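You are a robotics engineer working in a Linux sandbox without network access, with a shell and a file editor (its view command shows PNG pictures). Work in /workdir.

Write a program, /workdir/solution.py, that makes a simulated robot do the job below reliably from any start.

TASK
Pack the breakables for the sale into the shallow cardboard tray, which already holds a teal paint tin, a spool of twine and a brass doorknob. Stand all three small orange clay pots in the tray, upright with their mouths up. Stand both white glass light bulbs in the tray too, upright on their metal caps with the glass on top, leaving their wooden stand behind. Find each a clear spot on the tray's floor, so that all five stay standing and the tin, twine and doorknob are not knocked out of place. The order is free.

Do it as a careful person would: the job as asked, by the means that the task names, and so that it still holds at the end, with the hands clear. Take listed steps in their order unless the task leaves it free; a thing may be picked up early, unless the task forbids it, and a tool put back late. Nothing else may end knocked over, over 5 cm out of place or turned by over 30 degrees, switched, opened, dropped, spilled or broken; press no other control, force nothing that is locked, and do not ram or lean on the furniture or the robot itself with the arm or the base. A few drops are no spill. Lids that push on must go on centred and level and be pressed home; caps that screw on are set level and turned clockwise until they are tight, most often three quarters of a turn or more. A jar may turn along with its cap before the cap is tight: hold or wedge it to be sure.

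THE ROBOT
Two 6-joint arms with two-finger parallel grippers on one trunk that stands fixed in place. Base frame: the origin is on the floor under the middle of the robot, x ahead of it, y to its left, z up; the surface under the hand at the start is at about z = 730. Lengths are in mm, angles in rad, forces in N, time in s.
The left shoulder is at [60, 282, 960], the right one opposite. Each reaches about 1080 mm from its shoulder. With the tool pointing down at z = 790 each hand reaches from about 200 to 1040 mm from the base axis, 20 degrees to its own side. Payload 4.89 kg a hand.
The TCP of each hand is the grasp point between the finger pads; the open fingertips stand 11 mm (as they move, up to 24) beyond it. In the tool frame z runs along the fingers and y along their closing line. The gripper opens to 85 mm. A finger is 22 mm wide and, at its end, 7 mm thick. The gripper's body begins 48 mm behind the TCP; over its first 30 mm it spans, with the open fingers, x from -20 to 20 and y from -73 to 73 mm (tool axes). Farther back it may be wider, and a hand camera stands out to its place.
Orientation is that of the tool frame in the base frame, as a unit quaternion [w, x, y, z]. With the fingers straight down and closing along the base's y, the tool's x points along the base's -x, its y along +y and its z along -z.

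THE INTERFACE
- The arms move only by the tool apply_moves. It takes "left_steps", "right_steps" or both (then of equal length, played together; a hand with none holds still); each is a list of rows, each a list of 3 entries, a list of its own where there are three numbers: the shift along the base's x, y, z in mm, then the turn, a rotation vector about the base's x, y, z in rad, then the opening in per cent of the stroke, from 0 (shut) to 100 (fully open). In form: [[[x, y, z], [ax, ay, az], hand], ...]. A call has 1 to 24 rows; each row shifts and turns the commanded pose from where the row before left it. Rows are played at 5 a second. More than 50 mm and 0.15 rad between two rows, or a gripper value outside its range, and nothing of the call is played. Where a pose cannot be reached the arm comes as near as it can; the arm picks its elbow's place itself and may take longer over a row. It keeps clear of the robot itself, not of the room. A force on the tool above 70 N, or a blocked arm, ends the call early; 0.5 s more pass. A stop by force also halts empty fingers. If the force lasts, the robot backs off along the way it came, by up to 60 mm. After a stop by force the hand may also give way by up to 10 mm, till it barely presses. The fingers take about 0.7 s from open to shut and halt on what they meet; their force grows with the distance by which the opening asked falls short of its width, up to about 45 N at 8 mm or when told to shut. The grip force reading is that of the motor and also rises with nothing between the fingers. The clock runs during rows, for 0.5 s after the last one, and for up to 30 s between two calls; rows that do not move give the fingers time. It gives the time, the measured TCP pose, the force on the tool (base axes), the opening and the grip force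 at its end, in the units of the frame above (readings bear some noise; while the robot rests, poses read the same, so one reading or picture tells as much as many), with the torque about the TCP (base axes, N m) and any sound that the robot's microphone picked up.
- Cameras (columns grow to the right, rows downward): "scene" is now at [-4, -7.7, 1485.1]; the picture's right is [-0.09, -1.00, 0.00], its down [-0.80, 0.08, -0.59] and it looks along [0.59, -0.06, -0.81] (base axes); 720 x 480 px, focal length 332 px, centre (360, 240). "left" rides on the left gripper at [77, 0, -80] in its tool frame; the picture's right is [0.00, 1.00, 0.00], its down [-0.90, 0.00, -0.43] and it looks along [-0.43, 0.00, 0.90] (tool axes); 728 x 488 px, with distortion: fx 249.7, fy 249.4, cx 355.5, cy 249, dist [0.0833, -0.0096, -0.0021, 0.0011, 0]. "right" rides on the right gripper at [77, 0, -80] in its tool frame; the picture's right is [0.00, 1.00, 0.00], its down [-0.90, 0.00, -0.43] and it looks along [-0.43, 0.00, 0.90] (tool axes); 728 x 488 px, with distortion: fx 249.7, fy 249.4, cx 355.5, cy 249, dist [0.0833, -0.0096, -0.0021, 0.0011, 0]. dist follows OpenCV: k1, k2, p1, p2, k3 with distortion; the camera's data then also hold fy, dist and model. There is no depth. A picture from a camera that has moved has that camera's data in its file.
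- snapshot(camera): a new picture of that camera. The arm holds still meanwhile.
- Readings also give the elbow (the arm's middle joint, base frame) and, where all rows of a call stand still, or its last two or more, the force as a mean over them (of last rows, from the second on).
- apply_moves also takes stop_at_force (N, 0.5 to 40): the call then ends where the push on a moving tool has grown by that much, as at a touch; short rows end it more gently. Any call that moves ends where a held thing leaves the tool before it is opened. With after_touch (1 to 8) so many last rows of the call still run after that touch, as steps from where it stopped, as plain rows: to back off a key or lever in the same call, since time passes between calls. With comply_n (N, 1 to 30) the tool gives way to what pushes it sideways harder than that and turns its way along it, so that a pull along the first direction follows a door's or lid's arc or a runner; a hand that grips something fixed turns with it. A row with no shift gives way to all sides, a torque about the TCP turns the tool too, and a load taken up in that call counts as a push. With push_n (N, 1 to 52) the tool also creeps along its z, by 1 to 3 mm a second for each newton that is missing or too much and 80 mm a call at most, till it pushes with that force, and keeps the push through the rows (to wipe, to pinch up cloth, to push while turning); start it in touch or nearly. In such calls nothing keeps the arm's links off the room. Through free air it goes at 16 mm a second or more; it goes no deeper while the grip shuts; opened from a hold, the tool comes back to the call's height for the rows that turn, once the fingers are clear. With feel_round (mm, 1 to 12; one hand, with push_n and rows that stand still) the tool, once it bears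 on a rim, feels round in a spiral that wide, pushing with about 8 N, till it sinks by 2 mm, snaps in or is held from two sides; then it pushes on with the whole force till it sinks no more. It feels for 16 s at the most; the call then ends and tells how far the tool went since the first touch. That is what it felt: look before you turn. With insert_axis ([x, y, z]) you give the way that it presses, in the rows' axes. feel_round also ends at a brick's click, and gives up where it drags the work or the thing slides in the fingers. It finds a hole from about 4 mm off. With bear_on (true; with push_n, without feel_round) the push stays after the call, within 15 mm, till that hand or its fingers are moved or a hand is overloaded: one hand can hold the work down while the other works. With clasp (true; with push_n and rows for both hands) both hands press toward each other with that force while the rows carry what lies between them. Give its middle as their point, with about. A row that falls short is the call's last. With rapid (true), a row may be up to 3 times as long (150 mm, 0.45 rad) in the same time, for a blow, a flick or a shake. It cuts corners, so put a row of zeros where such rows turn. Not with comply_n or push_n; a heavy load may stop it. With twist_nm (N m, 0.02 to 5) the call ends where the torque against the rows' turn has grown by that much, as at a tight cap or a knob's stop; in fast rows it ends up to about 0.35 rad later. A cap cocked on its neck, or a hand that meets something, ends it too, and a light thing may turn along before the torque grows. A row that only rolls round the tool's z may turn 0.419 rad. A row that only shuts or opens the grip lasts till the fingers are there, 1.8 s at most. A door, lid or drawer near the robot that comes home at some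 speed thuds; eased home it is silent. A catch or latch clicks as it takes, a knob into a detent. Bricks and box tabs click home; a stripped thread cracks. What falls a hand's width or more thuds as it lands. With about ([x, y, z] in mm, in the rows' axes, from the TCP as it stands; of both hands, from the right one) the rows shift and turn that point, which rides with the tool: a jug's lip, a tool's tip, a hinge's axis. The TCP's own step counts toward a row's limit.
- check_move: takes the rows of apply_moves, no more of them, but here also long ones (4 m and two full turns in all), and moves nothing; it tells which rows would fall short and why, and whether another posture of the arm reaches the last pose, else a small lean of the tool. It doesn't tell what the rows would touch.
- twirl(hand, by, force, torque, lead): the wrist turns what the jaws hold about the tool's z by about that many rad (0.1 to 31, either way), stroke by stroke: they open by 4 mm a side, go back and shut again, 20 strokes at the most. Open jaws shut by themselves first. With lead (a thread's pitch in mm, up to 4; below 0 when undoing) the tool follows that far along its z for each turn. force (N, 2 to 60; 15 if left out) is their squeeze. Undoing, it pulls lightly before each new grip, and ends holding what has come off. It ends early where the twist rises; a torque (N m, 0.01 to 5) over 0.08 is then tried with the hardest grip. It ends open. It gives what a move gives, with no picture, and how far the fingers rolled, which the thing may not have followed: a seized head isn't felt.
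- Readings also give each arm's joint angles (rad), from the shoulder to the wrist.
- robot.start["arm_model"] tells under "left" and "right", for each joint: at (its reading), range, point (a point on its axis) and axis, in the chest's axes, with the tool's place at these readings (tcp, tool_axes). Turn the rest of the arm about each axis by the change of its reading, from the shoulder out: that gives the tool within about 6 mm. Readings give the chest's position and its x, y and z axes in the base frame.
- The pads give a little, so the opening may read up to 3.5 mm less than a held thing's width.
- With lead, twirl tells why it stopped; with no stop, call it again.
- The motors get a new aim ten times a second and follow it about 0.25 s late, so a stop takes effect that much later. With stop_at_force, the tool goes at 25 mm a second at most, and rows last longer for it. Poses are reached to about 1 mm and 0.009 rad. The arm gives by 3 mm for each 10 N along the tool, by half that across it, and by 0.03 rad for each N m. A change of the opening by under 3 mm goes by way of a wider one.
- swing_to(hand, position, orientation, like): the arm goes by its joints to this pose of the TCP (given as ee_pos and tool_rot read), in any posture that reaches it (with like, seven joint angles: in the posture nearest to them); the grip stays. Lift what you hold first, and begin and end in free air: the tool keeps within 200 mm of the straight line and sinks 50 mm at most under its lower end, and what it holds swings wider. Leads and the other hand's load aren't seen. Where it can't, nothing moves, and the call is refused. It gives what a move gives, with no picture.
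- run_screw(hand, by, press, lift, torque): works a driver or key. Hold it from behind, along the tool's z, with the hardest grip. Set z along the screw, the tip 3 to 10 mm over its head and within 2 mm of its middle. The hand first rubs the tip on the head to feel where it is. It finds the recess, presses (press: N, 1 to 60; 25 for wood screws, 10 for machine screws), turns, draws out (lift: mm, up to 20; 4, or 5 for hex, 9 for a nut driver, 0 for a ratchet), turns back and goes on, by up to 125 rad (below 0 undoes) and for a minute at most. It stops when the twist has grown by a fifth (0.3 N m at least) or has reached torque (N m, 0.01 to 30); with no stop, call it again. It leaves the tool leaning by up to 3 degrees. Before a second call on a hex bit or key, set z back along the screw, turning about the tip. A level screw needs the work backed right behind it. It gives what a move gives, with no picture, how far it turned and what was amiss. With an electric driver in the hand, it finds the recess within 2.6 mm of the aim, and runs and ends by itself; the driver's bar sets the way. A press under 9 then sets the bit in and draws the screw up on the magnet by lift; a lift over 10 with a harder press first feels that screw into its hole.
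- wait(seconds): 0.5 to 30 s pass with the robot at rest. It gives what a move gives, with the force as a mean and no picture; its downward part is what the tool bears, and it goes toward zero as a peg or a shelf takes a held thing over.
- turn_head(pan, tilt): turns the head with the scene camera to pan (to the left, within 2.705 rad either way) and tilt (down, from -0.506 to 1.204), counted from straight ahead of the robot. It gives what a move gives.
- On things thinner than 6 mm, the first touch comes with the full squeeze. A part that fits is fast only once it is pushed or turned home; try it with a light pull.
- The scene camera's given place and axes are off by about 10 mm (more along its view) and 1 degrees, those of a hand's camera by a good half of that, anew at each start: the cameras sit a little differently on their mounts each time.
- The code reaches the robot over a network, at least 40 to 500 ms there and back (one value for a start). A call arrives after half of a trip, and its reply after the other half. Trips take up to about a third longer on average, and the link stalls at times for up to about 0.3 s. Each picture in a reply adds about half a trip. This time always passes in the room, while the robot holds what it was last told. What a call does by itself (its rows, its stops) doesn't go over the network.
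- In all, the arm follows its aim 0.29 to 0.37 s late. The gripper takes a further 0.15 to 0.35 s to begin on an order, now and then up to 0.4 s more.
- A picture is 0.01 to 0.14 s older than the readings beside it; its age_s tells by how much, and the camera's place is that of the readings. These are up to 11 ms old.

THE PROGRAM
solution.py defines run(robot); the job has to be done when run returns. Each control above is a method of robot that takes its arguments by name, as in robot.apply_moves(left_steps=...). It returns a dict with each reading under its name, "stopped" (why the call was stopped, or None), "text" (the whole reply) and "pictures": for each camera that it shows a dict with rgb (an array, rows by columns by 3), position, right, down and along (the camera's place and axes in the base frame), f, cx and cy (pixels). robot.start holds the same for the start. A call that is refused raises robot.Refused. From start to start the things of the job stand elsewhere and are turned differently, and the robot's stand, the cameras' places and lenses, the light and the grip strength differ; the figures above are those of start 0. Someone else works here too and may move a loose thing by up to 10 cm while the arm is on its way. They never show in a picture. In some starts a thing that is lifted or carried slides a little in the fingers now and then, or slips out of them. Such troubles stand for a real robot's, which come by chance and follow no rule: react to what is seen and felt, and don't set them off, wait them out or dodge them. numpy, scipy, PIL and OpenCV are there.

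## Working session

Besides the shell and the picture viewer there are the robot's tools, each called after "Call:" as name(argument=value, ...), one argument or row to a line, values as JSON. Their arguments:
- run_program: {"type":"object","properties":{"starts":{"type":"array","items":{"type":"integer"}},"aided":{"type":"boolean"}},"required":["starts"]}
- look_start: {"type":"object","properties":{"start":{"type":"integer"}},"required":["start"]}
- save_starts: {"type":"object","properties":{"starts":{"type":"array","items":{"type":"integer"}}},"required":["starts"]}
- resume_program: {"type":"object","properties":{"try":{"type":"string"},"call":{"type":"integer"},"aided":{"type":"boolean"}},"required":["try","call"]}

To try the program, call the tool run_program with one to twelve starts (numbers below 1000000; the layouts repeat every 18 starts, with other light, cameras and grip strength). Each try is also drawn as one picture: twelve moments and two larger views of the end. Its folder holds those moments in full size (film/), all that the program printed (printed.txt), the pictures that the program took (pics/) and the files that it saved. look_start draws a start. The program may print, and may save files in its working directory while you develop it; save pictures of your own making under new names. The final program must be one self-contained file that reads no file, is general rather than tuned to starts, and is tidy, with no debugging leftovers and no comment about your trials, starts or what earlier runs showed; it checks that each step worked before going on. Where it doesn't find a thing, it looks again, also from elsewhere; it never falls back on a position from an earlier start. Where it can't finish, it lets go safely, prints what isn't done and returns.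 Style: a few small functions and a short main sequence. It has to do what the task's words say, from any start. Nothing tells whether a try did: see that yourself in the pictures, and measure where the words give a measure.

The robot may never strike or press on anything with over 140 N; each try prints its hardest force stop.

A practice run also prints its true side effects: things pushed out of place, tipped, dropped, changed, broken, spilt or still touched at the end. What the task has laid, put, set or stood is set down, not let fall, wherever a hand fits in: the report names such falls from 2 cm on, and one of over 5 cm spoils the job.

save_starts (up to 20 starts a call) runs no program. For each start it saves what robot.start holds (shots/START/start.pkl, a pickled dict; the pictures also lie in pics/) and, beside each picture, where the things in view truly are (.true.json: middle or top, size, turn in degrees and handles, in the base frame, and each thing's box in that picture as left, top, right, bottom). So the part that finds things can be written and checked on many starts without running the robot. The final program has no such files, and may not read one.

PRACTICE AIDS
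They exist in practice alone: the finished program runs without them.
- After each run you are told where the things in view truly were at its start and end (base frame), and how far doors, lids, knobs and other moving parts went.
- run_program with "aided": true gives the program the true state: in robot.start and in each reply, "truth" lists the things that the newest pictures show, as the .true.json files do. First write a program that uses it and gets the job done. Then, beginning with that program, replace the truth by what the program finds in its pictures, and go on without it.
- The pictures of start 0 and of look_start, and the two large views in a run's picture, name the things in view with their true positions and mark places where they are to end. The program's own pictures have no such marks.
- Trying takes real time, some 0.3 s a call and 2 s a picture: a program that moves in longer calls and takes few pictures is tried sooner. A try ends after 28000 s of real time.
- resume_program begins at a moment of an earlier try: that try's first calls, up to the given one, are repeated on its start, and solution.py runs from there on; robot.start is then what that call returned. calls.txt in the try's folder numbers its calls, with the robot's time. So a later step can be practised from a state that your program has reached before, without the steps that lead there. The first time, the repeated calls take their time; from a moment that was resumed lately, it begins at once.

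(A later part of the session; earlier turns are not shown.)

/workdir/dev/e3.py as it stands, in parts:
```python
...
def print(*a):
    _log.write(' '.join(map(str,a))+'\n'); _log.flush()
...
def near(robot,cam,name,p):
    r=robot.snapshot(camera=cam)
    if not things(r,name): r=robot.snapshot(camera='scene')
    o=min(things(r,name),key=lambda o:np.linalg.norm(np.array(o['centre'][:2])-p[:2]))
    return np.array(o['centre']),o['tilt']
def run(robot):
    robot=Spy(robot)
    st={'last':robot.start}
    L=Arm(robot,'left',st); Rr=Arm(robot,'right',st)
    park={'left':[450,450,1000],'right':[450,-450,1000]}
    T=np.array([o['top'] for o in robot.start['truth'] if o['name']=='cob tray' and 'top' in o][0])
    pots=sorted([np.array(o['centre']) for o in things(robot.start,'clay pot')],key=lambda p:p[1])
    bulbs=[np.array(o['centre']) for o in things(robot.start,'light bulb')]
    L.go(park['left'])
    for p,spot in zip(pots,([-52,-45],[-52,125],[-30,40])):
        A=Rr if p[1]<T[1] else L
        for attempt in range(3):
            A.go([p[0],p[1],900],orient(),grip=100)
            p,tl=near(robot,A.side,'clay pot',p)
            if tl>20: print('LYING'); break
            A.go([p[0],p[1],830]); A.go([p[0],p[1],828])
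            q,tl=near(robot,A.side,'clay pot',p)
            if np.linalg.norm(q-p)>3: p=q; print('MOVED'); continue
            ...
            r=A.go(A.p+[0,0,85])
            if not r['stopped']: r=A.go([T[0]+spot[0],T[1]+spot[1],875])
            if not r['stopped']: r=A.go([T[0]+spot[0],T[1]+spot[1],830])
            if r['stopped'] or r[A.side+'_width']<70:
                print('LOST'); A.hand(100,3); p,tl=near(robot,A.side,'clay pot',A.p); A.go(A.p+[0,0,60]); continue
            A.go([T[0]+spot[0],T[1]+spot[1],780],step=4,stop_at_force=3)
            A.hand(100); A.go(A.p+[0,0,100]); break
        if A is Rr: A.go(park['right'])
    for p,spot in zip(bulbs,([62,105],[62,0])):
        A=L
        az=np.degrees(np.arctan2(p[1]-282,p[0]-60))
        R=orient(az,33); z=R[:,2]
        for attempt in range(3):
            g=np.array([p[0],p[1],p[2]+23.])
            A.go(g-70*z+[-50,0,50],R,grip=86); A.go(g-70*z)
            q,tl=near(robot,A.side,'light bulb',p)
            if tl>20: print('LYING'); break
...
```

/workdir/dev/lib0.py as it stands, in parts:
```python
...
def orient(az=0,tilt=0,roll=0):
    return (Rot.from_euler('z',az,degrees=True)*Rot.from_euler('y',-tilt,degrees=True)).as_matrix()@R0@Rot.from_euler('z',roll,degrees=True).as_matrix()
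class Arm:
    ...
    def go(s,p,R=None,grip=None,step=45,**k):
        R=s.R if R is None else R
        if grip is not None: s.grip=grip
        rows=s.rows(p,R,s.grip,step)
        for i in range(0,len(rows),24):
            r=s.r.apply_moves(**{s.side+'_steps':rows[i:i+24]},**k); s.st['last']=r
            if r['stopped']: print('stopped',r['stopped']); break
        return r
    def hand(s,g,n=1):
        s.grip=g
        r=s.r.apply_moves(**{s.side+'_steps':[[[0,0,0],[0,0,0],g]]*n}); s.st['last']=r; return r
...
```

Call:
run_program(
  starts=[7,8,9,10,11,12,13,16],
  aided=true,
)

```text
start 7: the program ran to its end; ended at 107 s after 73 calls; force stops 0; side effects: clay pot was let fall 2 cm into its place; picture: runs/005_start7/film.png
truly, at the start (base frame, mm): clay pot middle [363.0, -564.0, 765.0], turned 91.0 degrees; cob tray top [475.0, -50.0, 734.0], turned -90.0 degrees; clay pot middle [376.0, 358.0, 765.0], turned 146.0 degrees; clay pot middle [543.0, 231.0, 765.0], turned 118.0 degrees; light bulb middle [900.0, 70.0, 788.0], turned -90.0 degrees; light bulb middle [900.0, -10.0, 788.0], turned -90.0 degrees; enamel tin middle [543.0, -175.0, 783.0], turned 180.0 degrees; twine spool middle [400.0, -185.0, 764.0], turned 180.0 degrees; brass doorknob middle [467.0, -190.0, 764.0], turned 180.0 degrees; right screw middle [720.0, 275.0, 806.0], slid to 0.0 (shut 0.0, open 24.0); left screw middle [720.0, 385.0, 806.0], slid to 0.0 (shut 0.0, open 24.0); screw block middle [720.0, 330.0, 760.0], turned -90.0 degrees; chair leg middle [625.0, -390.0, 750.0], turned -90.0 degrees; cob tray middle [475.0, -50.0, 757.0], turned -90.0 degrees; sale ticket middle [650.0, 120.0, 731.0], turned -92.0 degrees; long screwdriver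 middle [659.0, -61.0, 742.0], turned -85.0 degrees
truly, at the end (base frame, mm): clay pot middle [424.0, -93.0, 769.0], turned 91.0 degrees; clay pot middle [443.0, -11.0, 769.0], turned 148.0 degrees; clay pot middle [424.0, 76.0, 769.0], turned 116.0 degrees; light bulb middle [535.0, 55.0, 784.0], turned -76.0 degrees; light bulb middle [537.0, -49.0, 784.0], turned -71.0 degrees; enamel tin middle [543.0, -175.0, 783.0], turned 180.0 degrees; twine spool middle [400.0, -184.0, 764.0], turned 180.0 degrees; brass doorknob middle [467.0, -190.0, 764.0], turned 180.0 degrees; chair leg middle [625.0, -390.0, 750.0], turned -90.0 degrees; sold stamp middle [640.0, 620.0, 769.0], turned -100.0 degrees; chair rail middle [710.0, -391.0, 742.0], turned 176.0 degrees; earth strap middle [670.0, -600.0, 737.0], turned -95.0 degrees; right screw middle [720.0, 275.0, 806.0], slid to 0.0 (shut 0.0, open 24.0); screw block middle [720.0, 330.0, 760.0], turned -90.0 degrees; cash box lock middle [674.0, 710.0, 820.0], turned to 0.0 degrees (shut 0.0, open 90.0); dead battery box middle [760.0, 540.0, 767.0], turned -90.0 degrees
truly, parts that move: right screw slides from 0 (shut) to 24 (open) mm: 0 at the start, 0 to 0 on the way, 0 at the end; left screw slides from 0 (shut) to 24 (open) mm: 0 at the start, 0 to 0 on the way, 0 at the end; bulb tester test key slides from 0 (shut) to 4 (open) mm: -0 at the start, -0 to -0 on the way, -0 at the end; cell tester probe slides from 0 (shut) to 22 (open) mm: -0 at the start, -0 to -0 on the way, -0 at the end; cash box lock turns from 0 (shut) to 90 (open) degrees: 0 at the start, 0 to 0 on the way, 0 at the end

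start 8: the program ran to its end; ended at 121 s after 73 calls; force stops 0; side effects: none; picture: runs/005_start8/film.png
truly, at the start (base frame, mm): clay pot middle [527.0, -375.0, 765.0], turned 78.0 degrees; cob tray top [475.0, 0.0, 734.0], turned -90.0 degrees; clay pot middle [407.0, 389.0, 765.0], turned 27.0 degrees; clay pot middle [480.0, 522.0, 765.0], turned -24.0 degrees; light bulb middle [900.0, 120.0, 788.0], turned -90.0 degrees; light bulb middle [900.0, 40.0, 788.0], turned -90.0 degrees; enamel tin middle [543.0, -125.0, 783.0], turned 180.0 degrees; twine spool middle [400.0, -135.0, 764.0], turned 180.0 degrees; brass doorknob middle [467.0, -140.0, 764.0], turned 180.0 degrees; right screw middle [720.0, 325.0, 806.0], slid to 0.0 (shut 0.0, open 24.0); left screw middle [720.0, 435.0, 806.0], slid to 0.0 (shut 0.0, open 24.0); screw block middle [720.0, 380.0, 760.0], turned -90.0 degrees; long screwdriver middle [659.0, -11.0, 742.0], turned -85.0 degrees; sale ticket middle [650.0, 170.0, 731.0], turned -92.0 degrees; cob tray middle [475.0, 0.0, 757.0], turned -90.0 degrees; chair leg middle [625.0, -340.0, 750.0], turned -90.0 degrees
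truly, at the end (base frame, mm): clay pot middle [425.0, -44.0, 769.0], turned 78.0 degrees; cob tray top [475.0, 0.0, 734.0], turned -90.0 degrees; clay pot middle [426.0, 124.0, 769.0], turned 28.0 degrees; clay pot middle [447.0, 43.0, 769.0], turned -21.0 degrees; light bulb middle [539.0, 107.0, 784.0], turned -79.0 degrees; light bulb middle [535.0, -1.0, 784.0], turned -74.0 degrees; enamel tin middle [543.0, -125.0, 783.0], turned 180.0 degrees; twine spool middle [400.0, -135.0, 764.0], turned 180.0 degrees; brass doorknob middle [467.0, -140.0, 764.0], turned 180.0 degrees; chair leg middle [625.0, -340.0, 750.0], turned -90.0 degrees; right screw middle [720.0, 325.0, 806.0], slid to 0.0 (shut 0.0, open 24.0); earth strap middle [670.0, -550.0, 737.0], turned -95.0 degrees; screw block middle [720.0, 380.0, 760.0], turned -90.0 degrees; sold stamp middle [640.0, 670.0, 769.0], turned -100.0 degrees; chair rail middle [710.0, -341.0, 742.0], turned 176.0 degrees; dead battery box middle [760.0, 590.0, 767.0], turned -90.0 degrees
truly, parts that move: right screw slides from 0 (shut) to 24 (open) mm: 0 at the start, 0 to 0 on the way, 0 at the end; left screw slides from 0 (shut) to 24 (open) mm: 0 at the start, 0 to 0 on the way, 0 at the end; cash box lock turns from 0 (shut) to 90 (open) degrees: 0 at the start, 0 to 0 on the way, 0 at the end; bulb tester test key slides from 0 (shut) to 4 (open) mm: -0 at the start, -0 to -0 on the way, -0 at the end; cell tester probe slides from 0 (shut) to 22 (open) mm: -0 at the start, -0 to -0 on the way, -0 at the end

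start 9: the program ran to its end; ended at 116 s after 73 calls; force stops 0; side effects: clay pot was let fall 3 cm into its place; picture: runs/005_start9/film.png
truly, at the start (base frame, mm): clay pot middle [525.0, -343.0, 765.0], turned -48.0 degrees; cob tray top [475.0, -50.0, 734.0], turned -90.0 degrees; clay pot middle [391.0, 291.0, 765.0], turned 147.0 degrees; clay pot middle [534.0, 373.0, 765.0], turned -49.0 degrees; light bulb middle [900.0, 70.0, 788.0], turned -90.0 degrees; light bulb middle [900.0, -10.0, 788.0], turned -90.0 degrees; enamel tin middle [543.0, -175.0, 783.0], turned 180.0 degrees; twine spool middle [400.0, -185.0, 764.0], turned 180.0 degrees; brass doorknob middle [467.0, -190.0, 764.0], turned 180.0 degrees; right screw middle [720.0, 275.0, 806.0], slid to 0.0 (shut 0.0, open 24.0); cob tray middle [475.0, -50.0, 757.0], turned -90.0 degrees; left screw middle [720.0, 385.0, 806.0], slid to 0.0 (shut 0.0, open 24.0); screw block middle [720.0, 330.0, 760.0], turned -90.0 degrees; long screwdriver middle [659.0, -61.0, 742.0], turned -85.0 degrees; sale ticket middle [650.0, 120.0, 731.0], turned -92.0 degrees; chair leg middle [625.0, -390.0, 750.0], turned -90.0 degrees
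truly, at the end (base frame, mm): clay pot middle [423.0, -97.0, 769.0], turned -48.0 degrees; clay pot middle [428.0, 76.0, 769.0], turned 148.0 degrees; clay pot middle [445.0, -8.0, 769.0], turned -50.0 degrees; light bulb middle [540.0, 54.0, 784.0], turned -76.0 degrees; light bulb middle [534.0, -51.0, 784.0], turned -71.0 degrees; enamel tin middle [543.0, -175.0, 783.0], turned 180.0 degrees; twine spool middle [400.0, -185.0, 764.0], turned 180.0 degrees; brass doorknob middle [467.0, -190.0, 764.0], turned 180.0 degrees; chair leg middle [625.0, -390.0, 750.0], turned -90.0 degrees; sold stamp middle [640.0, 620.0, 769.0], turned -100.0 degrees; chair rail middle [710.0, -391.0, 742.0], turned 176.0 degrees; earth strap middle [670.0, -600.0, 737.0], turned -95.0 degrees; right screw middle [720.0, 275.0, 806.0], slid to 0.0 (shut 0.0, open 24.0); screw block middle [720.0, 330.0, 760.0], turned -90.0 degrees; dead battery box middle [760.0, 540.0, 767.0], turned -90.0 degrees
truly, parts that move: right screw slides from 0 (shut) to 24 (open) mm: 0 at the start, 0 to 0 on the way, 0 at the end; left screw slides from 0 (shut) to 24 (open) mm: 0 at the start, 0 to 0 on the way, 0 at the end; cash box lock turns from 0 (shut) to 90 (open) degrees: 0 at the start, 0 to 0 on the way, 0 at the end; bulb tester test key slides from 0 (shut) to 4 (open) mm: -0 at the start, -0 to -0 on the way, -0 at the end; cell tester probe slides from 0 (shut) to 22 (open) mm: -0 at the start, -0 to -0 on the way, -0 at the end

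start 10: the program ran to its end; ended at 121 s after 74 calls; force stops 0; side effects: claypot tipped; clay pot was let fall 4 cm into its place; picture: runs/005_start10/film.png
truly, at the start (base frame, mm): clay pot middle [412.0, -548.0, 765.0], turned -149.0 degrees; cob tray top [525.0, -100.0, 734.0], turned -90.0 degrees; clay pot middle [403.0, 348.0, 765.0], turned -173.0 degrees; clay pot middle [575.0, 150.0, 765.0], turned 98.0 degrees; light bulb middle [950.0, 20.0, 788.0], turned -90.0 degrees; light bulb middle [950.0, -60.0, 788.0], turned -90.0 degrees; enamel tin middle [593.0, -225.0, 783.0], turned 180.0 degrees; twine spool middle [450.0, -235.0, 764.0], turned 180.0 degrees; brass doorknob middle [517.0, -240.0, 764.0], turned 180.0 degrees; right screw middle [770.0, 225.0, 806.0], slid to 0.0 (shut 0.0, open 24.0); left screw middle [770.0, 335.0, 806.0], slid to 0.0 (shut 0.0, open 24.0); screw block middle [770.0, 280.0, 760.0], turned -90.0 degrees; chair leg middle [675.0, -440.0, 750.0], turned -90.0 degrees; sale ticket middle [700.0, 70.0, 731.0], turned -92.0 degrees; chair rail middle [760.0, -441.0, 742.0], turned 176.0 degrees; cob tray middle [525.0, -100.0, 757.0], turned -90.0 degrees
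truly, at the end (base frame, mm): clay pot middle [451.0, -605.0, 761.0], turned -153.0 degrees; cob tray top [525.0, -100.0, 734.0], turned -90.0 degrees; clay pot middle [495.0, -60.0, 769.0], turned -173.0 degrees; clay pot middle [473.0, 27.0, 769.0], turned 102.0 degrees; light bulb middle [588.0, 5.0, 784.0], turned -67.0 degrees; light bulb middle [587.0, -101.0, 784.0], turned -61.0 degrees; enamel tin middle [593.0, -225.0, 783.0], turned 180.0 degrees; twine spool middle [450.0, -235.0, 764.0], turned 180.0 degrees; brass doorknob middle [517.0, -240.0, 764.0], turned 180.0 degrees; chair leg middle [675.0, -440.0, 750.0], turned -90.0 degrees; sold stamp middle [690.0, 570.0, 769.0], turned -100.0 degrees; left screw middle [770.0, 335.0, 806.0], slid to 0.0 (shut 0.0, open 24.0); chair rail middle [760.0, -441.0, 742.0], turned 176.0 degrees; earth strap middle [720.0, -650.0, 737.0], turned -95.0 degrees; screw block middle [770.0, 280.0, 760.0], turned -90.0 degrees; dead battery box middle [810.0, 490.0, 767.0], turned -90.0 degrees
truly, parts that move: right screw slides from 0 (shut) to 24 (open) mm: 0 at the start, 0 to 0 on the way, 0 at the end; left screw slides from 0 (shut) to 24 (open) mm: 0 at the start, 0 to 0 on the way, 0 at the end; cash box lock turns from 0 (shut) to 90 (open) degrees: 0 at the start, 0 to 0 on the way, 0 at the end; bulb tester test key slides from 0 (shut) to 4 (open) mm: -0 at the start, -0 to -0 on the way, -0 at the end; cell tester probe slides from 0 (shut) to 22 (open) mm: -0 at the start, -0 to -0 on the way, -0 at the end

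start 11: the program ran to its end; ended at 117 s after 73 calls; force stops 0; side effects: clay pot was let fall 3 cm into its place; picture: runs/005_start11/film.png
truly, at the start (base frame, mm): clay pot middle [393.0, -410.0, 765.0], turned 100.0 degrees; cob tray top [475.0, -100.0, 734.0], turned -90.0 degrees; clay pot middle [389.0, 278.0, 765.0], turned 34.0 degrees; clay pot middle [434.0, 412.0, 765.0], turned -160.0 degrees; light bulb middle [900.0, 20.0, 788.0], turned -90.0 degrees; light bulb middle [900.0, -60.0, 788.0], turned -90.0 degrees; enamel tin middle [543.0, -225.0, 783.0], turned 180.0 degrees; twine spool middle [400.0, -235.0, 764.0], turned -180.0 degrees; brass doorknob middle [467.0, -240.0, 764.0], turned -180.0 degrees; left screw middle [720.0, 335.0, 806.0], slid to 0.0 (shut 0.0, open 24.0); right screw middle [720.0, 225.0, 806.0], slid to 0.0 (shut 0.0, open 24.0); screw block middle [720.0, 280.0, 760.0], turned -90.0 degrees; dead battery box middle [760.0, 490.0, 767.0], turned -90.0 degrees; driver trigger middle [890.0, 478.0, 796.0], slid to -0.0 (shut 0.0, open 4.0); torch battery middle [894.0, 250.0, 760.0], turned -84.0 degrees; torch battery middle [896.0, 185.0, 760.0], turned -115.0 degrees
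truly, at the end (base frame, mm): clay pot middle [425.0, -144.0, 769.0], turned 99.0 degrees; clay pot middle [421.0, 26.0, 769.0], turned 33.0 degrees; clay pot middle [446.0, -61.0, 769.0], turned -156.0 degrees; light bulb middle [538.0, 6.0, 784.0], turned -68.0 degrees; light bulb middle [535.0, -100.0, 784.0], turned -67.0 degrees; enamel tin middle [543.0, -223.0, 783.0], turned 180.0 degrees; twine spool middle [400.0, -233.0, 764.0], turned 180.0 degrees; brass doorknob middle [467.0, -238.0, 764.0], turned 180.0 degrees; chair leg middle [625.0, -440.0, 750.0], turned -90.0 degrees; sold stamp middle [640.0, 570.0, 769.0], turned -100.0 degrees; chair rail middle [710.0, -441.0, 742.0], turned 176.0 degrees; dead battery box middle [760.0, 490.0, 767.0], turned -90.0 degrees; earth strap middle [670.0, -650.0, 737.0], turned -95.0 degrees; screw block middle [720.0, 280.0, 760.0], turned -90.0 degrees; right screw middle [720.0, 225.0, 806.0], slid to 0.0 (shut 0.0, open 24.0); cob tray middle [475.0, -98.0, 757.0], turned -90.0 degrees
truly, parts that move: left screw slides from 0 (shut) to 24 (open) mm: 0 at the start, 0 to 0 on the way, 0 at the end; right screw slides from 0 (shut) to 24 (open) mm: 0 at the start, 0 to 0 on the way, 0 at the end; driver trigger slides from 0 (shut) to 4 (open) mm: -0 at the start, -0 to -0 on the way, -0 at the end; cash box lock turns from 0 (shut) to 90 (open) degrees: 0 at the start, 0 to 0 on the way, 0 at the end; bulb tester test key slides from 0 (shut) to 4 (open) mm: -0 at the start, -0 to -0 on the way, -0 at the end; cell tester probe slides from 0 (shut) to 22 (open) mm: -0 at the start, -0 to -0 on the way, -0 at the end

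start 12: the program ran to its end; ended at 123 s after 73 calls; force stops 0; side effects: none; picture: runs/005_start12/film.png
truly, at the start (base frame, mm): clay pot middle [367.0, -411.0, 765.0], turned -64.0 degrees; cob tray top [475.0, -100.0, 734.0], turned -90.0 degrees; clay pot middle [365.0, 273.0, 765.0], turned -77.0 degrees; clay pot middle [591.0, 468.0, 765.0], turned 66.0 degrees; light bulb middle [900.0, 20.0, 788.0], turned -90.0 degrees; light bulb middle [900.0, -60.0, 788.0], turned -90.0 degrees; enamel tin middle [543.0, -225.0, 783.0], turned 180.0 degrees; twine spool middle [400.0, -235.0, 764.0], turned 180.0 degrees; brass doorknob middle [467.0, -240.0, 764.0], turned 180.0 degrees; left screw middle [720.0, 335.0, 806.0], slid to 0.0 (shut 0.0, open 24.0); right screw middle [720.0, 225.0, 806.0], slid to 0.0 (shut 0.0, open 24.0); screw block middle [720.0, 280.0, 760.0], turned -90.0 degrees; chair leg middle [625.0, -440.0, 750.0], turned -90.0 degrees; chair rail middle [710.0, -441.0, 742.0], turned 176.0 degrees; dead battery box middle [760.0, 490.0, 767.0], turned -90.0 degrees; sold stamp middle [640.0, 570.0, 769.0], turned -100.0 degrees
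truly, at the end (base frame, mm): clay pot middle [425.0, -146.0, 769.0], turned -66.0 degrees; clay pot middle [420.0, 26.0, 769.0], turned -76.0 degrees; clay pot middle [446.0, -59.0, 769.0], turned 68.0 degrees; light bulb middle [538.0, 4.0, 784.0], turned -73.0 degrees; light bulb middle [538.0, -101.0, 784.0], turned -67.0 degrees; enamel tin middle [543.0, -224.0, 783.0], turned 180.0 degrees; twine spool middle [400.0, -234.0, 764.0], turned 180.0 degrees; brass doorknob middle [467.0, -239.0, 764.0], turned 180.0 degrees; chair leg middle [625.0, -440.0, 750.0], turned -90.0 degrees; sold stamp middle [640.0, 570.0, 769.0], turned -100.0 degrees; chair rail middle [710.0, -441.0, 742.0], turned 176.0 degrees; earth strap middle [670.0, -650.0, 737.0], turned -95.0 degrees; dead battery box middle [760.0, 490.0, 767.0], turned -90.0 degrees; screw block middle [720.0, 280.0, 760.0], turned -90.0 degrees; right screw middle [720.0, 225.0, 806.0], slid to 0.0 (shut 0.0, open 24.0); cob tray middle [475.0, -99.0, 757.0], turned -90.0 degrees
truly, parts that move: left screw slides from 0 (shut) to 24 (open) mm: 0 at the start, 0 to 0 on the way, 0 at the end; right screw slides from 0 (shut) to 24 (open) mm: 0 at the start, 0 to 0 on the way, 0 at the end; cash box lock turns from 0 (shut) to 90 (open) degrees: 0 at the start, 0 to 0 on the way, 0 at the end; cash box handle turns from 0 (shut) to 90 (open) degrees: -0 at the start, -0 to -0 on the way, -0 at the end; driver trigger slides from 0 (shut) to 4 (open) mm: -0 at the start, -0 to -0 on the way, -0 at the end; bulb tester test key slides from 0 (shut) to 4 (open) mm: -0 at the start, -0 to -0 on the way, -0 at the end; cell tester probe slides from 0 (shut) to 22 (open) mm: -0 at the start, -0 to -0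 on the way, -0 at the end

start 13: the program ran to its end; ended at 126 s after 73 calls; force stops 0; side effects: none; picture: runs/005_start13/film.png
truly, at the start (base frame, mm): clay pot middle [444.0, -510.0, 765.0], turned 168.0 degrees; cob tray top [425.0, -50.0, 734.0], turned -90.0 degrees; clay pot middle [425.0, 302.0, 765.0], turned 46.0 degrees; clay pot middle [461.0, 545.0, 765.0], turned -24.0 degrees; light bulb middle [850.0, 70.0, 788.0], turned -90.0 degrees; light bulb middle [850.0, -10.0, 788.0], turned -90.0 degrees; enamel tin middle [493.0, -175.0, 783.0], turned 180.0 degrees; twine spool middle [350.0, -185.0, 764.0], turned 180.0 degrees; brass doorknob middle [417.0, -190.0, 764.0], turned 180.0 degrees; right screw middle [670.0, 275.0, 806.0], slid to 0.0 (shut 0.0, open 24.0); earth strap middle [620.0, -600.0, 737.0], turned -95.0 degrees; left screw middle [670.0, 385.0, 806.0], slid to 0.0 (shut 0.0, open 24.0); sale ticket middle [600.0, 120.0, 731.0], turned -92.0 degrees; chair leg middle [575.0, -390.0, 750.0], turned -90.0 degrees; screw block middle [670.0, 330.0, 760.0], turned -90.0 degrees; long screwdriver middle [609.0, -61.0, 742.0], turned -85.0 degrees
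truly, at the end (base frame, mm): clay pot middle [372.0, -96.0, 769.0], turned 167.0 degrees; cob tray top [425.0, -50.0, 734.0], turned -90.0 degrees; clay pot middle [375.0, 74.0, 769.0], turned 51.0 degrees; clay pot middle [396.0, -12.0, 769.0], turned -22.0 degrees; light bulb middle [490.0, 53.0, 784.0], turned -75.0 degrees; light bulb middle [487.0, -50.0, 784.0], turned -67.0 degrees; enamel tin middle [493.0, -175.0, 783.0], turned 180.0 degrees; twine spool middle [350.0, -185.0, 764.0], turned 180.0 degrees; brass doorknob middle [417.0, -190.0, 764.0], turned 180.0 degrees; chair leg middle [575.0, -390.0, 750.0], turned -90.0 degrees; sold stamp middle [590.0, 620.0, 769.0], turned -100.0 degrees; chair rail middle [660.0, -391.0, 742.0], turned 176.0 degrees; earth strap middle [620.0, -600.0, 737.0], turned -95.0 degrees; screw block middle [670.0, 330.0, 760.0], turned -90.0 degrees; cash box lock middle [624.0, 710.0, 820.0], turned to 0.0 degrees (shut 0.0, open 90.0); dead battery box middle [710.0, 540.0, 767.0], turned -90.0 degrees
truly, parts that move: right screw slides from 0 (shut) to 24 (open) mm: 0 at the start, 0 to 0 on the way, 0 at the end; left screw slides from 0 (shut) to 24 (open) mm: 0 at the start, 0 to 0 on the way, 0 at the end; cash box lock turns from 0 (shut) to 90 (open) degrees: 0 at the start, 0 to 0 on the way, 0 at the end; cash box handle turns from 0 (shut) to 90 (open) degrees: -0 at the start, -0 to -0 on the way, -0 at the end; bulb tester test key slides from 0 (shut) to 4 (open) mm: -0 at the start, -0 to -0 on the way, -0 at the end; cell tester probe slides from 0 (shut) to 22 (open) mm: -0 at the start, -0 to -0 on the way, -0 at the end

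start 16: the program ran to its end; ended at 125 s after 73 calls; force stops 0; side effects: none; picture: runs/005_start16/film.png
truly, at the start (base frame, mm): clay pot middle [456.0, -432.0, 765.0], turned -106.0 degrees; cob tray top [575.0, -50.0, 734.0], turned -90.0 degrees; clay pot middle [461.0, 240.0, 765.0], turned 144.0 degrees; clay pot middle [597.0, 496.0, 765.0], turned -81.0 degrees; light bulb middle [1000.0, 70.0, 788.0], turned -90.0 degrees; light bulb middle [1000.0, -10.0, 788.0], turned -90.0 degrees; enamel tin middle [643.0, -175.0, 783.0], turned 180.0 degrees; twine spool middle [500.0, -185.0, 764.0], turned 180.0 degrees; brass doorknob middle [567.0, -190.0, 764.0], turned 180.0 degrees; cob tray middle [575.0, -50.0, 757.0], turned -90.0 degrees; right screw middle [820.0, 275.0, 806.0], slid to 0.0 (shut 0.0, open 24.0); left screw middle [820.0, 385.0, 806.0], slid to 0.0 (shut 0.0, open 24.0); screw block middle [820.0, 330.0, 760.0], turned -90.0 degrees; sale ticket middle [750.0, 120.0, 731.0], turned -92.0 degrees; long screwdriver middle [759.0, -61.0, 742.0], turned -85.0 degrees; chair leg middle [725.0, -390.0, 750.0], turned -90.0 degrees
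truly, at the end (base frame, mm): clay pot middle [523.0, -95.0, 769.0], turned -106.0 degrees; cob tray top [575.0, -50.0, 734.0], turned -90.0 degrees; clay pot middle [523.0, 76.0, 769.0], turned 148.0 degrees; clay pot middle [545.0, -10.0, 769.0], turned -80.0 degrees; light bulb middle [636.0, 51.0, 784.0], turned -77.0 degrees; light bulb middle [638.0, -50.0, 784.0], turned -73.0 degrees; enamel tin middle [643.0, -175.0, 783.0], turned 180.0 degrees; twine spool middle [500.0, -185.0, 764.0], turned 180.0 degrees; brass doorknob middle [567.0, -190.0, 764.0], turned 180.0 degrees; chair leg middle [725.0, -390.0, 750.0], turned -90.0 degrees; sold stamp middle [740.0, 620.0, 769.0], turned -100.0 degrees; earth strap middle [770.0, -600.0, 737.0], turned -95.0 degrees; chair rail middle [810.0, -391.0, 742.0], turned 176.0 degrees
truly, parts that move: right screw slides from 0 (shut) to 24 (open) mm: 0 at the start, 0 to 0 on the way, 0 at the end; left screw slides from 0 (shut) to 24 (open) mm: 0 at the start, 0 to 0 on the way, 0 at the end; cash box lock turns from 0 (shut) to 90 (open) degrees: 0 at the start, 0 to 0 on the way, 0 at the end; cash box handle turns from 0 (shut) to 90 (open) degrees: -0 at the start, -0 to -0 on the way, -0 at the end; cell tester probe slides from 0 (shut) to 22 (open) mm: -0 at the start, -0 to -0 on the way, -0 at the end; bulb tester test key slides from 0 (shut) to 4 (open) mm: -0 at the start, -0 to -0 on the way, -0 at the end
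```

```bash
cd /workdir/runs; f(){ grep -v '^stopped' $1 | sed 's/apply_moves//; s/the force on the tool changed.*/touch/; s/clay pot/pot/g; s/ F=\[[^]]*\]//' | cut -c1-150; }; f 005_start10/log.txt | grep -B7 -A2 LOST; python3 - <<'EOF'
import re,glob,ast
for d in sorted(glob.glob('00[45]_start*')):
    fn=d+'/log.txt' if d.startswith('005') else d+'/printed.txt'
    L=open(fn).read().split('\n'); out=[];prev=None
    for i,l in enumerate(L):
        m=re.search(r'p=(\[.*?\]) w=([\d.]+) gf=([\d.]+)',l)
        if not m: continue
        p=ast.literal_eval(m[1]); 
        if float(m[3])<5:
            if out and out[-1]!='|': out.append('|')
            continue
        if 'new:' in L[i+1]:
            n=ast.literal_eval(L[i+1].split('new:')[1].strip())
            o=min(n,key=lambda o:abs(o[1][0]-p[0])+abs(o[1][1]-p[1]))
            out.append('%d/%d'%(round(p[2]-o[1][2]),o[2]))
    print(d,' '.join(out))
EOF
```

```text
#7  t=11.1 right n=5 p=[411.6, -548.8, 784.8] w=85.1 gf=0.0
#8  t=12.8 right n=2 p=[411.6, -548.8, 785.1] w=76.7 gf=30.3
        new: [('pot', (412.0, -549.0, 765.0), 0)]
#9  t=14.2 right n=2 p=[412.4, -548.9, 869.1] w=66.3 gf=0.0
        new: [('pot', (450.0, -603.0, 763.0), 79)]
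#10  t=15.2 right n=10 p=[412.9, -548.7, 868.9] w=65.8 gf=0.1 STOP stopped in row 1 (right hand): the held thing left the tool; the commanded pose is 
        new: [('pot', (451.0, -605.0, 761.0), 82)]
LOST
#11  t=17.2 right n=3 p=[412.6, -548.6, 869.6] w=85.2 gf=0.1
#12 snapshot t=None
004_start1 18/0 18/0 18/0 18/0 | 20/0 20/0 20/0 21/0 21/0 | 20/0 20/0 19/0 20/0 19/0 | 22/0 23/0 23/0 23/0 23/0 23/0 | 22/0 23/0 22/0 23/1 23/1 22/1 |
004_start2 20/0 20/0 20/0 20/0 20/0 | 20/0 19/0 20/0 20/0 | 21/0 21/0 20/0 21/0 21/0 | 23/0 24/1 24/1 24/1 24/1 23/1 | 22/0 23/0 22/0 23/0 23/0 |
004_start3 19/0 19/0 18/0 19/0 19/0 | 20/0 | 21/0 20/0 | 21/0 22/0 22/0 22/0 22/0 21/1 | 21/0 21/0 22/1 22/1 21/1 21/1 |
004_start4 20/0 20/0 20/0 21/0 | 21/0 21/0 20/0 20/0 20/0 | 19/0 18/0 18/0 19/0 | 23/0 23/0 24/0 23/1 23/1 23/1 | 23/0 23/0 24/0 24/1 23/1 23/0 |
004_start5 20/0 20/0 19/0 20/0 20/0 | 21/0 21/0 21/0 21/0 | 20/0 20/0 20/0 20/0 20/0 | 22/0 23/0 22/0 22/0 23/0 22/0 | 22/1 22/1 23/1 23/1 23/1 22/1 |
004_start6 21/0 21/0 20/0 21/0 | 22/0 22/0 22/0 21/0 22/0 | 21/0 21/0 21/0 21/0 22/0 | 24/0 24/0 23/0 23/0 24/0 | 22/0 23/0 23/0 23/1 23/1 22/1 |
005_start10 20/0 | 20/0 20/0 20/0 20/0 20/0 | 21/0 21/0 21/0 22/0 | 22/0 22/0 23/0 22/1 22/1 22/1 | 22/0 22/0 23/0 23/1 23/1 22/1 |
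005_start11 20/0 20/0 20/0 20/0 | 18/0 18/0 18/0 19/0 18/0 | 17/0 17/0 18/0 17/0 | 23/0 22/0 23/1 23/1 22/1 | 22/1 23/1 23/1 23/1 22/1 23/1 |
005_start12 19/0 19/0 19/0 19/0 19/0 | 20/0 20/0 20/0 20/0 20/0 | 21/0 21/0 21/0 20/0 21/0 | 22/0 22/0 22/0 23/1 23/1 22/1 | 22/0 23/0 23/0 23/0 24/0 |
005_start13 20/0 20/0 20/0 20/0 | 19/0 21/0 20/0 20/0 | 22/0 22/0 22/0 21/0 | 22/0 22/0 23/0 23/0 23/0 22/0 | 22/0 22/0 22/0 22/0 23/0 22/0 |
005_start16 21/0 21/0 20/0 21/0 | 22/0 21/0 21/0 21/0 22/0 | 20/0 19/0 19/0 20/0 | 22/1 22/1 22/1 21/1 22/1 22/1 | 22/1 23/1 23/1 23/1 22/1 22/1 |
005_start7 20/0 20/0 20/0 20/0 20/0 | 21/0 20/0 20/0 20/0 21/0 | 20/0 19/0 20/0 20/0 19/0 | 22/0 23/0 22/0 22/0 22/0 21/0 | 22/1 23/1 22/1 23/1 23/1 22/1 |
005_start8 18/0 17/0 18/0 17/0 18/0 | 21/0 20/0 21/0 20/0 21/0 | 23/0 22/0 22/0 22/0 22/0 | 24/0 24/0 24/0 24/0 24/0 23/0 | 22/1 22/1 23/1 22/1 22/1 22/1 |
005_start9 20/0 19/0 20/0 20/0 | 19/0 20/0 19/0 19/0 | 21/0 20/0 20/0 20/0 20/0 | 22/1 22/1 22/1 23/1 22/1 22/1 | 23/0 24/0 23/0 23/1 24/1 23/1 |
```

```bash
cd /workdir; python3 - <<'EOF'
s=open('dev/e3.py').read()
a=s.index("    for p,spot in zip(pots"); b=s.index("    for p,spot in zip(bulbs")
new='''    for p,spot in zip(pots,([-60,-35],[-60,120],[20,45])):
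        A=Rr if p[1]<T[1] else L
        sg=1 if spot[1]<0 else -1
        Rp=Rot.from_euler('x',-10*sg,degrees=True).as_matrix()@orient(); off=np.array([0,33.5*sg,0]); z=Rp[:,2]
        for attempt in range(3):
            A.go([p[0],p[1],900],Rp,grip=35)
            p,tl=near(robot,A.side,'clay pot',p)
            if tl>20: print('LYING'); break
            g=p+off+[0,0,30]
            A.go(g-45*z); A.go(g-43*z)
            q,tl=near(robot,A.side,'clay pot',p)
            if np.linalg.norm(q-p)>3: p=q; print('MOVED'); continue
            A.go(g,step=10,stop_at_force=5)
            A.hand(0,2)
            S=np.array([T[0]+spot[0],T[1]+spot[1],0])+off
            r=A.go(A.p+[0,0,85])
            if not r['stopped']: r=A.go(S+[0,0,880])
            if not r['stopped']: r=A.go(S+[0,0,830])
            if r['stopped'] or r[A.side+'_width']<3:
                print('LOST'); A.hand(35,3); p,tl=near(robot,A.side,'clay pot',A.p); A.go(A.p+[0,0,60]); continue
            A.go(S+[0,0,785],step=4,stop_at_force=3)
            A.hand(25); A.go(A.p-40*z); A.go(A.p+[0,0,60]); break
        if A is Rr: A.go(park['right'],orient())
'''
s=s[:a]+new+s[b:]
s=s.replace('([62,105],[62,0])','([68,125],[68,-20])')
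open('dev/e4.py','w').write(s)
EOF
cat dev/lib0.py dev/e4.py > solution.py
cat > dev/lg.sh <<'EOF'
grep -v '^stopped' $1 | sed 's/apply_moves//; s/the force on the tool changed.*/touch/; s/clay pot/pot/g; s/light bulb/bulb/g; s/ F=\[[^]]*\]//; s/the held thing left.*/LEFT TOOL/' | cut -c1-150
EOF
```

```text
(no output)
```

Call:
run_program(
  starts=[2,3,10],
  aided=true,
)

```text
start 2: the program ran to its end; ended at 140 s after 100 calls; force stops 0; side effects: none; picture: runs/006_start2/film.png
truly, at the start (base frame, mm): clay pot middle [533.0, -557.0, 765.0], turned -71.0 degrees; cob tray top [475.0, -100.0, 734.0], turned -90.0 degrees; clay pot middle [453.0, 244.0, 765.0], turned -27.0 degrees; clay pot middle [424.0, 424.0, 765.0], turned 145.0 degrees; light bulb middle [900.0, 20.0, 788.0], turned -90.0 degrees; light bulb middle [900.0, -60.0, 788.0], turned -90.0 degrees; enamel tin middle [543.0, -225.0, 783.0], turned 180.0 degrees; twine spool middle [400.0, -235.0, 764.0], turned 180.0 degrees; brass doorknob middle [467.0, -240.0, 764.0], turned 180.0 degrees; left screw middle [720.0, 335.0, 806.0], slid to 0.0 (shut 0.0, open 24.0); right screw middle [720.0, 225.0, 806.0], slid to 0.0 (shut 0.0, open 24.0); screw block middle [720.0, 280.0, 760.0], turned -90.0 degrees; cob tray middle [475.0, -100.0, 757.0], turned -90.0 degrees; dead battery box middle [760.0, 490.0, 767.0], turned -90.0 degrees; torch battery middle [894.0, 250.0, 760.0], turned -84.0 degrees; long screwdriver middle [659.0, -111.0, 742.0], turned -85.0 degrees
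truly, at the end (base frame, mm): clay pot middle [414.0, -135.0, 769.0], turned -67.0 degrees; cob tray top [475.0, -100.0, 734.0], turned -90.0 degrees; clay pot middle [414.0, 20.0, 769.0], turned -23.0 degrees; clay pot middle [494.0, -55.0, 769.0], turned 147.0 degrees; light bulb middle [543.0, 25.0, 784.0], turned -73.0 degrees; light bulb middle [544.0, -120.0, 784.0], turned -65.0 degrees; enamel tin middle [543.0, -226.0, 783.0], turned -180.0 degrees; twine spool middle [400.0, -235.0, 764.0], turned 180.0 degrees; brass doorknob middle [467.0, -240.0, 764.0], turned 180.0 degrees; chair leg middle [625.0, -440.0, 750.0], turned -90.0 degrees; sold stamp middle [640.0, 570.0, 769.0], turned -100.0 degrees; chair rail middle [710.0, -441.0, 742.0], turned 176.0 degrees; dead battery box middle [760.0, 490.0, 767.0], turned -90.0 degrees; earth strap middle [670.0, -650.0, 737.0], turned -95.0 degrees; screw block middle [720.0, 280.0, 760.0], turned -90.0 degrees; right screw middle [720.0, 225.0, 806.0], slid to 0.0 (shut 0.0, open 24.0)
truly, parts that move: left screw slides from 0 (shut) to 24 (open) mm: 0 at the start, 0 to 0 on the way, 0 at the end; right screw slides from 0 (shut) to 24 (open) mm: 0 at the start, 0 to 0 on the way, 0 at the end; cash box lock turns from 0 (shut) to 90 (open) degrees: 0 at the start, 0 to 0 on the way, 0 at the end; bulb tester test key slides from 0 (shut) to 4 (open) mm: -0 at the start, -0 to -0 on the way, -0 at the end; cell tester probe slides from 0 (shut) to 22 (open) mm: -0 at the start, -0 to -0 on the way, -0 at the end

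start 3: the program ran to its end; ended at 132 s after 76 calls; force stops 0; side effects: none; picture: runs/006_start3/film.png
truly, at the start (base frame, mm): clay pot middle [387.0, -499.0, 765.0], turned 53.0 degrees; cob tray top [475.0, -50.0, 734.0], turned -90.0 degrees; clay pot middle [364.0, 257.0, 765.0], turned -9.0 degrees; clay pot middle [394.0, 494.0, 765.0], turned -122.0 degrees; light bulb middle [900.0, 70.0, 788.0], turned -90.0 degrees; light bulb middle [900.0, -10.0, 788.0], turned -90.0 degrees; enamel tin middle [543.0, -175.0, 783.0], turned 180.0 degrees; twine spool middle [400.0, -185.0, 764.0], turned 180.0 degrees; brass doorknob middle [467.0, -190.0, 764.0], turned 180.0 degrees; left screw middle [720.0, 385.0, 806.0], slid to 0.0 (shut 0.0, open 24.0); right screw middle [720.0, 275.0, 806.0], slid to 0.0 (shut 0.0, open 24.0); screw block middle [720.0, 330.0, 760.0], turned -90.0 degrees; dead battery box middle [760.0, 540.0, 767.0], turned -90.0 degrees; sale ticket middle [650.0, 120.0, 731.0], turned -92.0 degrees; chair leg middle [625.0, -390.0, 750.0], turned -90.0 degrees; cob tray middle [475.0, -50.0, 757.0], turned -90.0 degrees
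truly, at the end (base frame, mm): clay pot middle [415.0, -84.0, 769.0], turned 54.0 degrees; cob tray top [475.0, -50.0, 734.0], turned -90.0 degrees; clay pot middle [417.0, 72.0, 769.0], turned -9.0 degrees; clay pot middle [496.0, -5.0, 769.0], turned -119.0 degrees; light bulb middle [543.0, 74.0, 784.0], turned -88.0 degrees; light bulb middle [544.0, -70.0, 784.0], turned -71.0 degrees; enamel tin middle [543.0, -177.0, 783.0], turned -179.0 degrees; twine spool middle [400.0, -185.0, 764.0], turned 180.0 degrees; brass doorknob middle [467.0, -190.0, 764.0], turned 180.0 degrees; chair leg middle [625.0, -390.0, 750.0], turned -90.0 degrees; sold stamp middle [640.0, 620.0, 769.0], turned -100.0 degrees; chair rail middle [710.0, -391.0, 742.0], turned 176.0 degrees; earth strap middle [670.0, -600.0, 737.0], turned -95.0 degrees; right screw middle [720.0, 275.0, 806.0], slid to 0.0 (shut 0.0, open 24.0); screw block middle [720.0, 330.0, 760.0], turned -90.0 degrees; dead battery box middle [760.0, 540.0, 767.0], turned -90.0 degrees
truly, parts that move: left screw slides from 0 (shut) to 24 (open) mm: 0 at the start, 0 to 0 on the way, 0 at the end; right screw slides from 0 (shut) to 24 (open) mm: 0 at the start, 0 to 0 on the way, 0 at the end; cash box lock turns from 0 (shut) to 90 (open) degrees: 0 at the start, 0 to 0 on the way, 0 at the end; bulb tester test key slides from 0 (shut) to 4 (open) mm: -0 at the start, -0 to -0 on the way, -0 at the end; cell tester probe slides from 0 (shut) to 22 (open) mm: -0 at the start, -0 to -0 on the way, -0 at the end

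start 10: the program ran to its end; ended at 132 s after 81 calls; force stops 0; side effects: none; picture: runs/006_start10/film.png
truly, at the start (base frame, mm): clay pot middle [412.0, -548.0, 765.0], turned -149.0 degrees; cob tray top [525.0, -100.0, 734.0], turned -90.0 degrees; clay pot middle [403.0, 348.0, 765.0], turned -173.0 degrees; clay pot middle [575.0, 150.0, 765.0], turned 98.0 degrees; light bulb middle [950.0, 20.0, 788.0], turned -90.0 degrees; light bulb middle [950.0, -60.0, 788.0], turned -90.0 degrees; enamel tin middle [593.0, -225.0, 783.0], turned 180.0 degrees; twine spool middle [450.0, -235.0, 764.0], turned 180.0 degrees; brass doorknob middle [517.0, -240.0, 764.0], turned 180.0 degrees; right screw middle [770.0, 225.0, 806.0], slid to 0.0 (shut 0.0, open 24.0); left screw middle [770.0, 335.0, 806.0], slid to 0.0 (shut 0.0, open 24.0); screw block middle [770.0, 280.0, 760.0], turned -90.0 degrees; chair leg middle [675.0, -440.0, 750.0], turned -90.0 degrees; sale ticket middle [700.0, 70.0, 731.0], turned -92.0 degrees; chair rail middle [760.0, -441.0, 742.0], turned 176.0 degrees; cob tray middle [525.0, -100.0, 757.0], turned -90.0 degrees
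truly, at the end (base frame, mm): clay pot middle [464.0, -135.0, 769.0], turned -156.0 degrees; cob tray top [525.0, -100.0, 734.0], turned -90.0 degrees; clay pot middle [546.0, -55.0, 769.0], turned -166.0 degrees; clay pot middle [465.0, 20.0, 769.0], turned 101.0 degrees; light bulb middle [593.0, 26.0, 784.0], turned -74.0 degrees; light bulb middle [593.0, -120.0, 784.0], turned -69.0 degrees; enamel tin middle [593.0, -225.0, 783.0], turned 180.0 degrees; twine spool middle [450.0, -235.0, 764.0], turned 180.0 degrees; brass doorknob middle [517.0, -240.0, 764.0], turned 180.0 degrees; chair leg middle [675.0, -440.0, 750.0], turned -90.0 degrees; sold stamp middle [690.0, 570.0, 769.0], turned -100.0 degrees; left screw middle [770.0, 335.0, 806.0], slid to 0.0 (shut 0.0, open 24.0); chair rail middle [760.0, -441.0, 742.0], turned 176.0 degrees; earth strap middle [720.0, -650.0, 737.0], turned -95.0 degrees; screw block middle [770.0, 280.0, 760.0], turned -90.0 degrees; dead battery box middle [810.0, 490.0, 767.0], turned -90.0 degrees
truly, parts that move: right screw slides from 0 (shut) to 24 (open) mm: 0 at the start, 0 to 0 on the way, 0 at the end; left screw slides from 0 (shut) to 24 (open) mm: 0 at the start, 0 to 0 on the way, 0 at the end; cash box lock turns from 0 (shut) to 90 (open) degrees: 0 at the start, 0 to 0 on the way, 0 at the end; bulb tester test key slides from 0 (shut) to 4 (open) mm: -0 at the start, -0 to -0 on the way, -0 at the end; cell tester probe slides from 0 (shut) to 22 (open) mm: -0 at the start, -0 to -0 on the way, -0 at the end
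```

```bash
cd /workdir/runs; for s in 2 3 10; do echo == $s; sh ../dev/lg.sh 006_start$s/log.txt | grep -B6 -A1 'LOST\|MOVED'; done; echo; sh ../dev/lg.sh 006_start3/log.txt | grep -A1 'gf=[1-9][0-9]' | grep -v '^--' | head -34
```

```text
== 2
#8  t=11.2 right n=2 p=[532.5, -524.0, 796.0] w=4.4 gf=32.1
        new: [('pot', (534.0, -558.0, 766.0), 0)]
#9  t=12.3 right n=2 p=[532.4, -523.2, 880.8] w=0.0 gf=24.7
        new: [('pot', (523.0, -524.0, 770.0), 5)]
#10  t=13.2 right n=10 p=[531.7, -520.6, 881.0] w=0.0 gf=25.1 STOP stopped in row 2 (right hand): LEFT TOOL
        new: [('pot', (523.0, -528.0, 765.0), 0)]
LOST
#11  t=15.2 right n=3 p=[532.0, -521.3, 880.9] w=29.9 gf=0.1
--
#20  t=24.1 right n=2 p=[523.5, -494.8, 794.9] w=3.6 gf=31.5
        new: [('pot', (523.0, -529.0, 766.0), 0)]
#21  t=25.3 right n=2 p=[523.0, -494.8, 880.1] w=9.6 gf=1.7
        new: [('pot', (525.0, -518.0, 823.0), 22)]
#22  t=26.4 right n=10 p=[513.1, -458.3, 878.0] w=0.2 gf=28.2 STOP stopped in row 3 (right hand): LEFT TOOL
        new: [('pot', (535.0, -491.0, 765.0), 0)]
LOST
#23  t=28.4 right n=3 p=[513.1, -458.5, 879.9] w=30.0 gf=0.0
== 3
== 10
#17  t=30.9 left n=8 p=[574.5, 149.8, 900.5] w=29.7 gf=0.1
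#18 snapshot t=None
#19  t=32.7 left n=2 p=[574.5, 108.3, 838.0] w=29.7 gf=0.1
        new: [('pot', (546.0, 192.0, 765.0), 0)]
#20  t=33.8 left n=1 p=[575.4, 109.0, 837.8] w=29.7 gf=0.0
#21 snapshot t=None
MOVED
#22  t=35.8 left n=3 p=[546.8, 192.2, 900.1] w=29.7 gf=0.0

#8  t=12.8 right n=2 p=[386.8, -464.6, 794.8] w=7.6 gf=42.2
        new: [('pot', (387.0, -499.0, 766.0), 1)]
#9  t=14.3 right n=2 p=[386.8, -462.6, 879.3] w=7.6 gf=42.1
        new: [('pot', (387.0, -496.0, 850.0), 1)]
#10  t=17.3 right n=10 p=[414.5, -52.8, 881.0] w=7.6 gf=41.9
        new: [('pot', (415.0, -87.0, 852.0), 1)]
#11  t=18.7 right n=2 p=[416.1, -52.8, 829.9] w=7.6 gf=42.1
        new: [('pot', (416.0, -87.0, 800.0), 1)]
#12  t=21.6 right n=12 p=[415.0, -50.6, 799.1] w=7.6 gf=41.1 STOP stopped in row 11 (right hand): touch
        new: [('pot', (415.0, -85.0, 770.0), 1)]
#23  t=39.5 left n=2 p=[361.5, 224.3, 795.3] w=7.9 gf=41.9
        new: [('pot', (362.0, 259.0, 766.0), 1)]
#24  t=40.9 left n=2 p=[364.7, 223.4, 878.7] w=7.9 gf=41.6
        new: [('pot', (365.0, 257.0, 849.0), 1)]
#25  t=43.0 left n=5 p=[412.4, 35.9, 882.3] w=7.9 gf=42.2
        new: [('pot', (413.0, 71.0, 847.0), 2)]
#26  t=44.4 left n=2 p=[415.4, 37.9, 829.2] w=7.9 gf=41.5
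        new: [('pot', (416.0, 73.0, 794.0), 2)]
#27  t=46.9 left n=12 p=[416.4, 37.2, 805.2] w=7.9 gf=41.8 STOP stopped in row 9 (left hand): touch
        new: [('pot', (417.0, 73.0, 770.0), 1)]
#37  t=62.8 left n=2 p=[393.8, 462.7, 794.4] w=6.5 gf=41.3
        new: [('pot', (393.0, 497.0, 765.0), 0)]
#38  t=64.4 left n=2 p=[394.5, 460.9, 880.0] w=6.5 gf=41.4
        new: [('pot', (394.0, 495.0, 851.0), 1)]
#39  t=67.8 left n=12 p=[495.0, -37.6, 882.3] w=6.5 gf=41.2
        new: [('pot', (495.0, -4.0, 853.0), 1)]
#40  t=69.2 left n=2 p=[493.2, -37.5, 828.3] w=6.5 gf=40.5
        new: [('pot', (493.0, -4.0, 799.0), 1)]
#41  t=72.0 left n=11 p=[495.8, -38.9, 798.6] w=6.5 gf=41.0 STOP stopped in row 10 (left hand): touch
        new: [('pot', (495.0, -5.0, 770.0), 0)]
#50  t=86.8 left n=2 p=[899.5, 69.5, 811.5] w=58.9 gf=40.7
        new: [('bulb', (900.0, 69.0, 788.0), 0)]
#51  t=88.6 left n=4 p=[900.1, 69.5, 846.7] w=58.9 gf=40.5
        new: [('bulb', (901.0, 69.0, 824.0), 0)]
```

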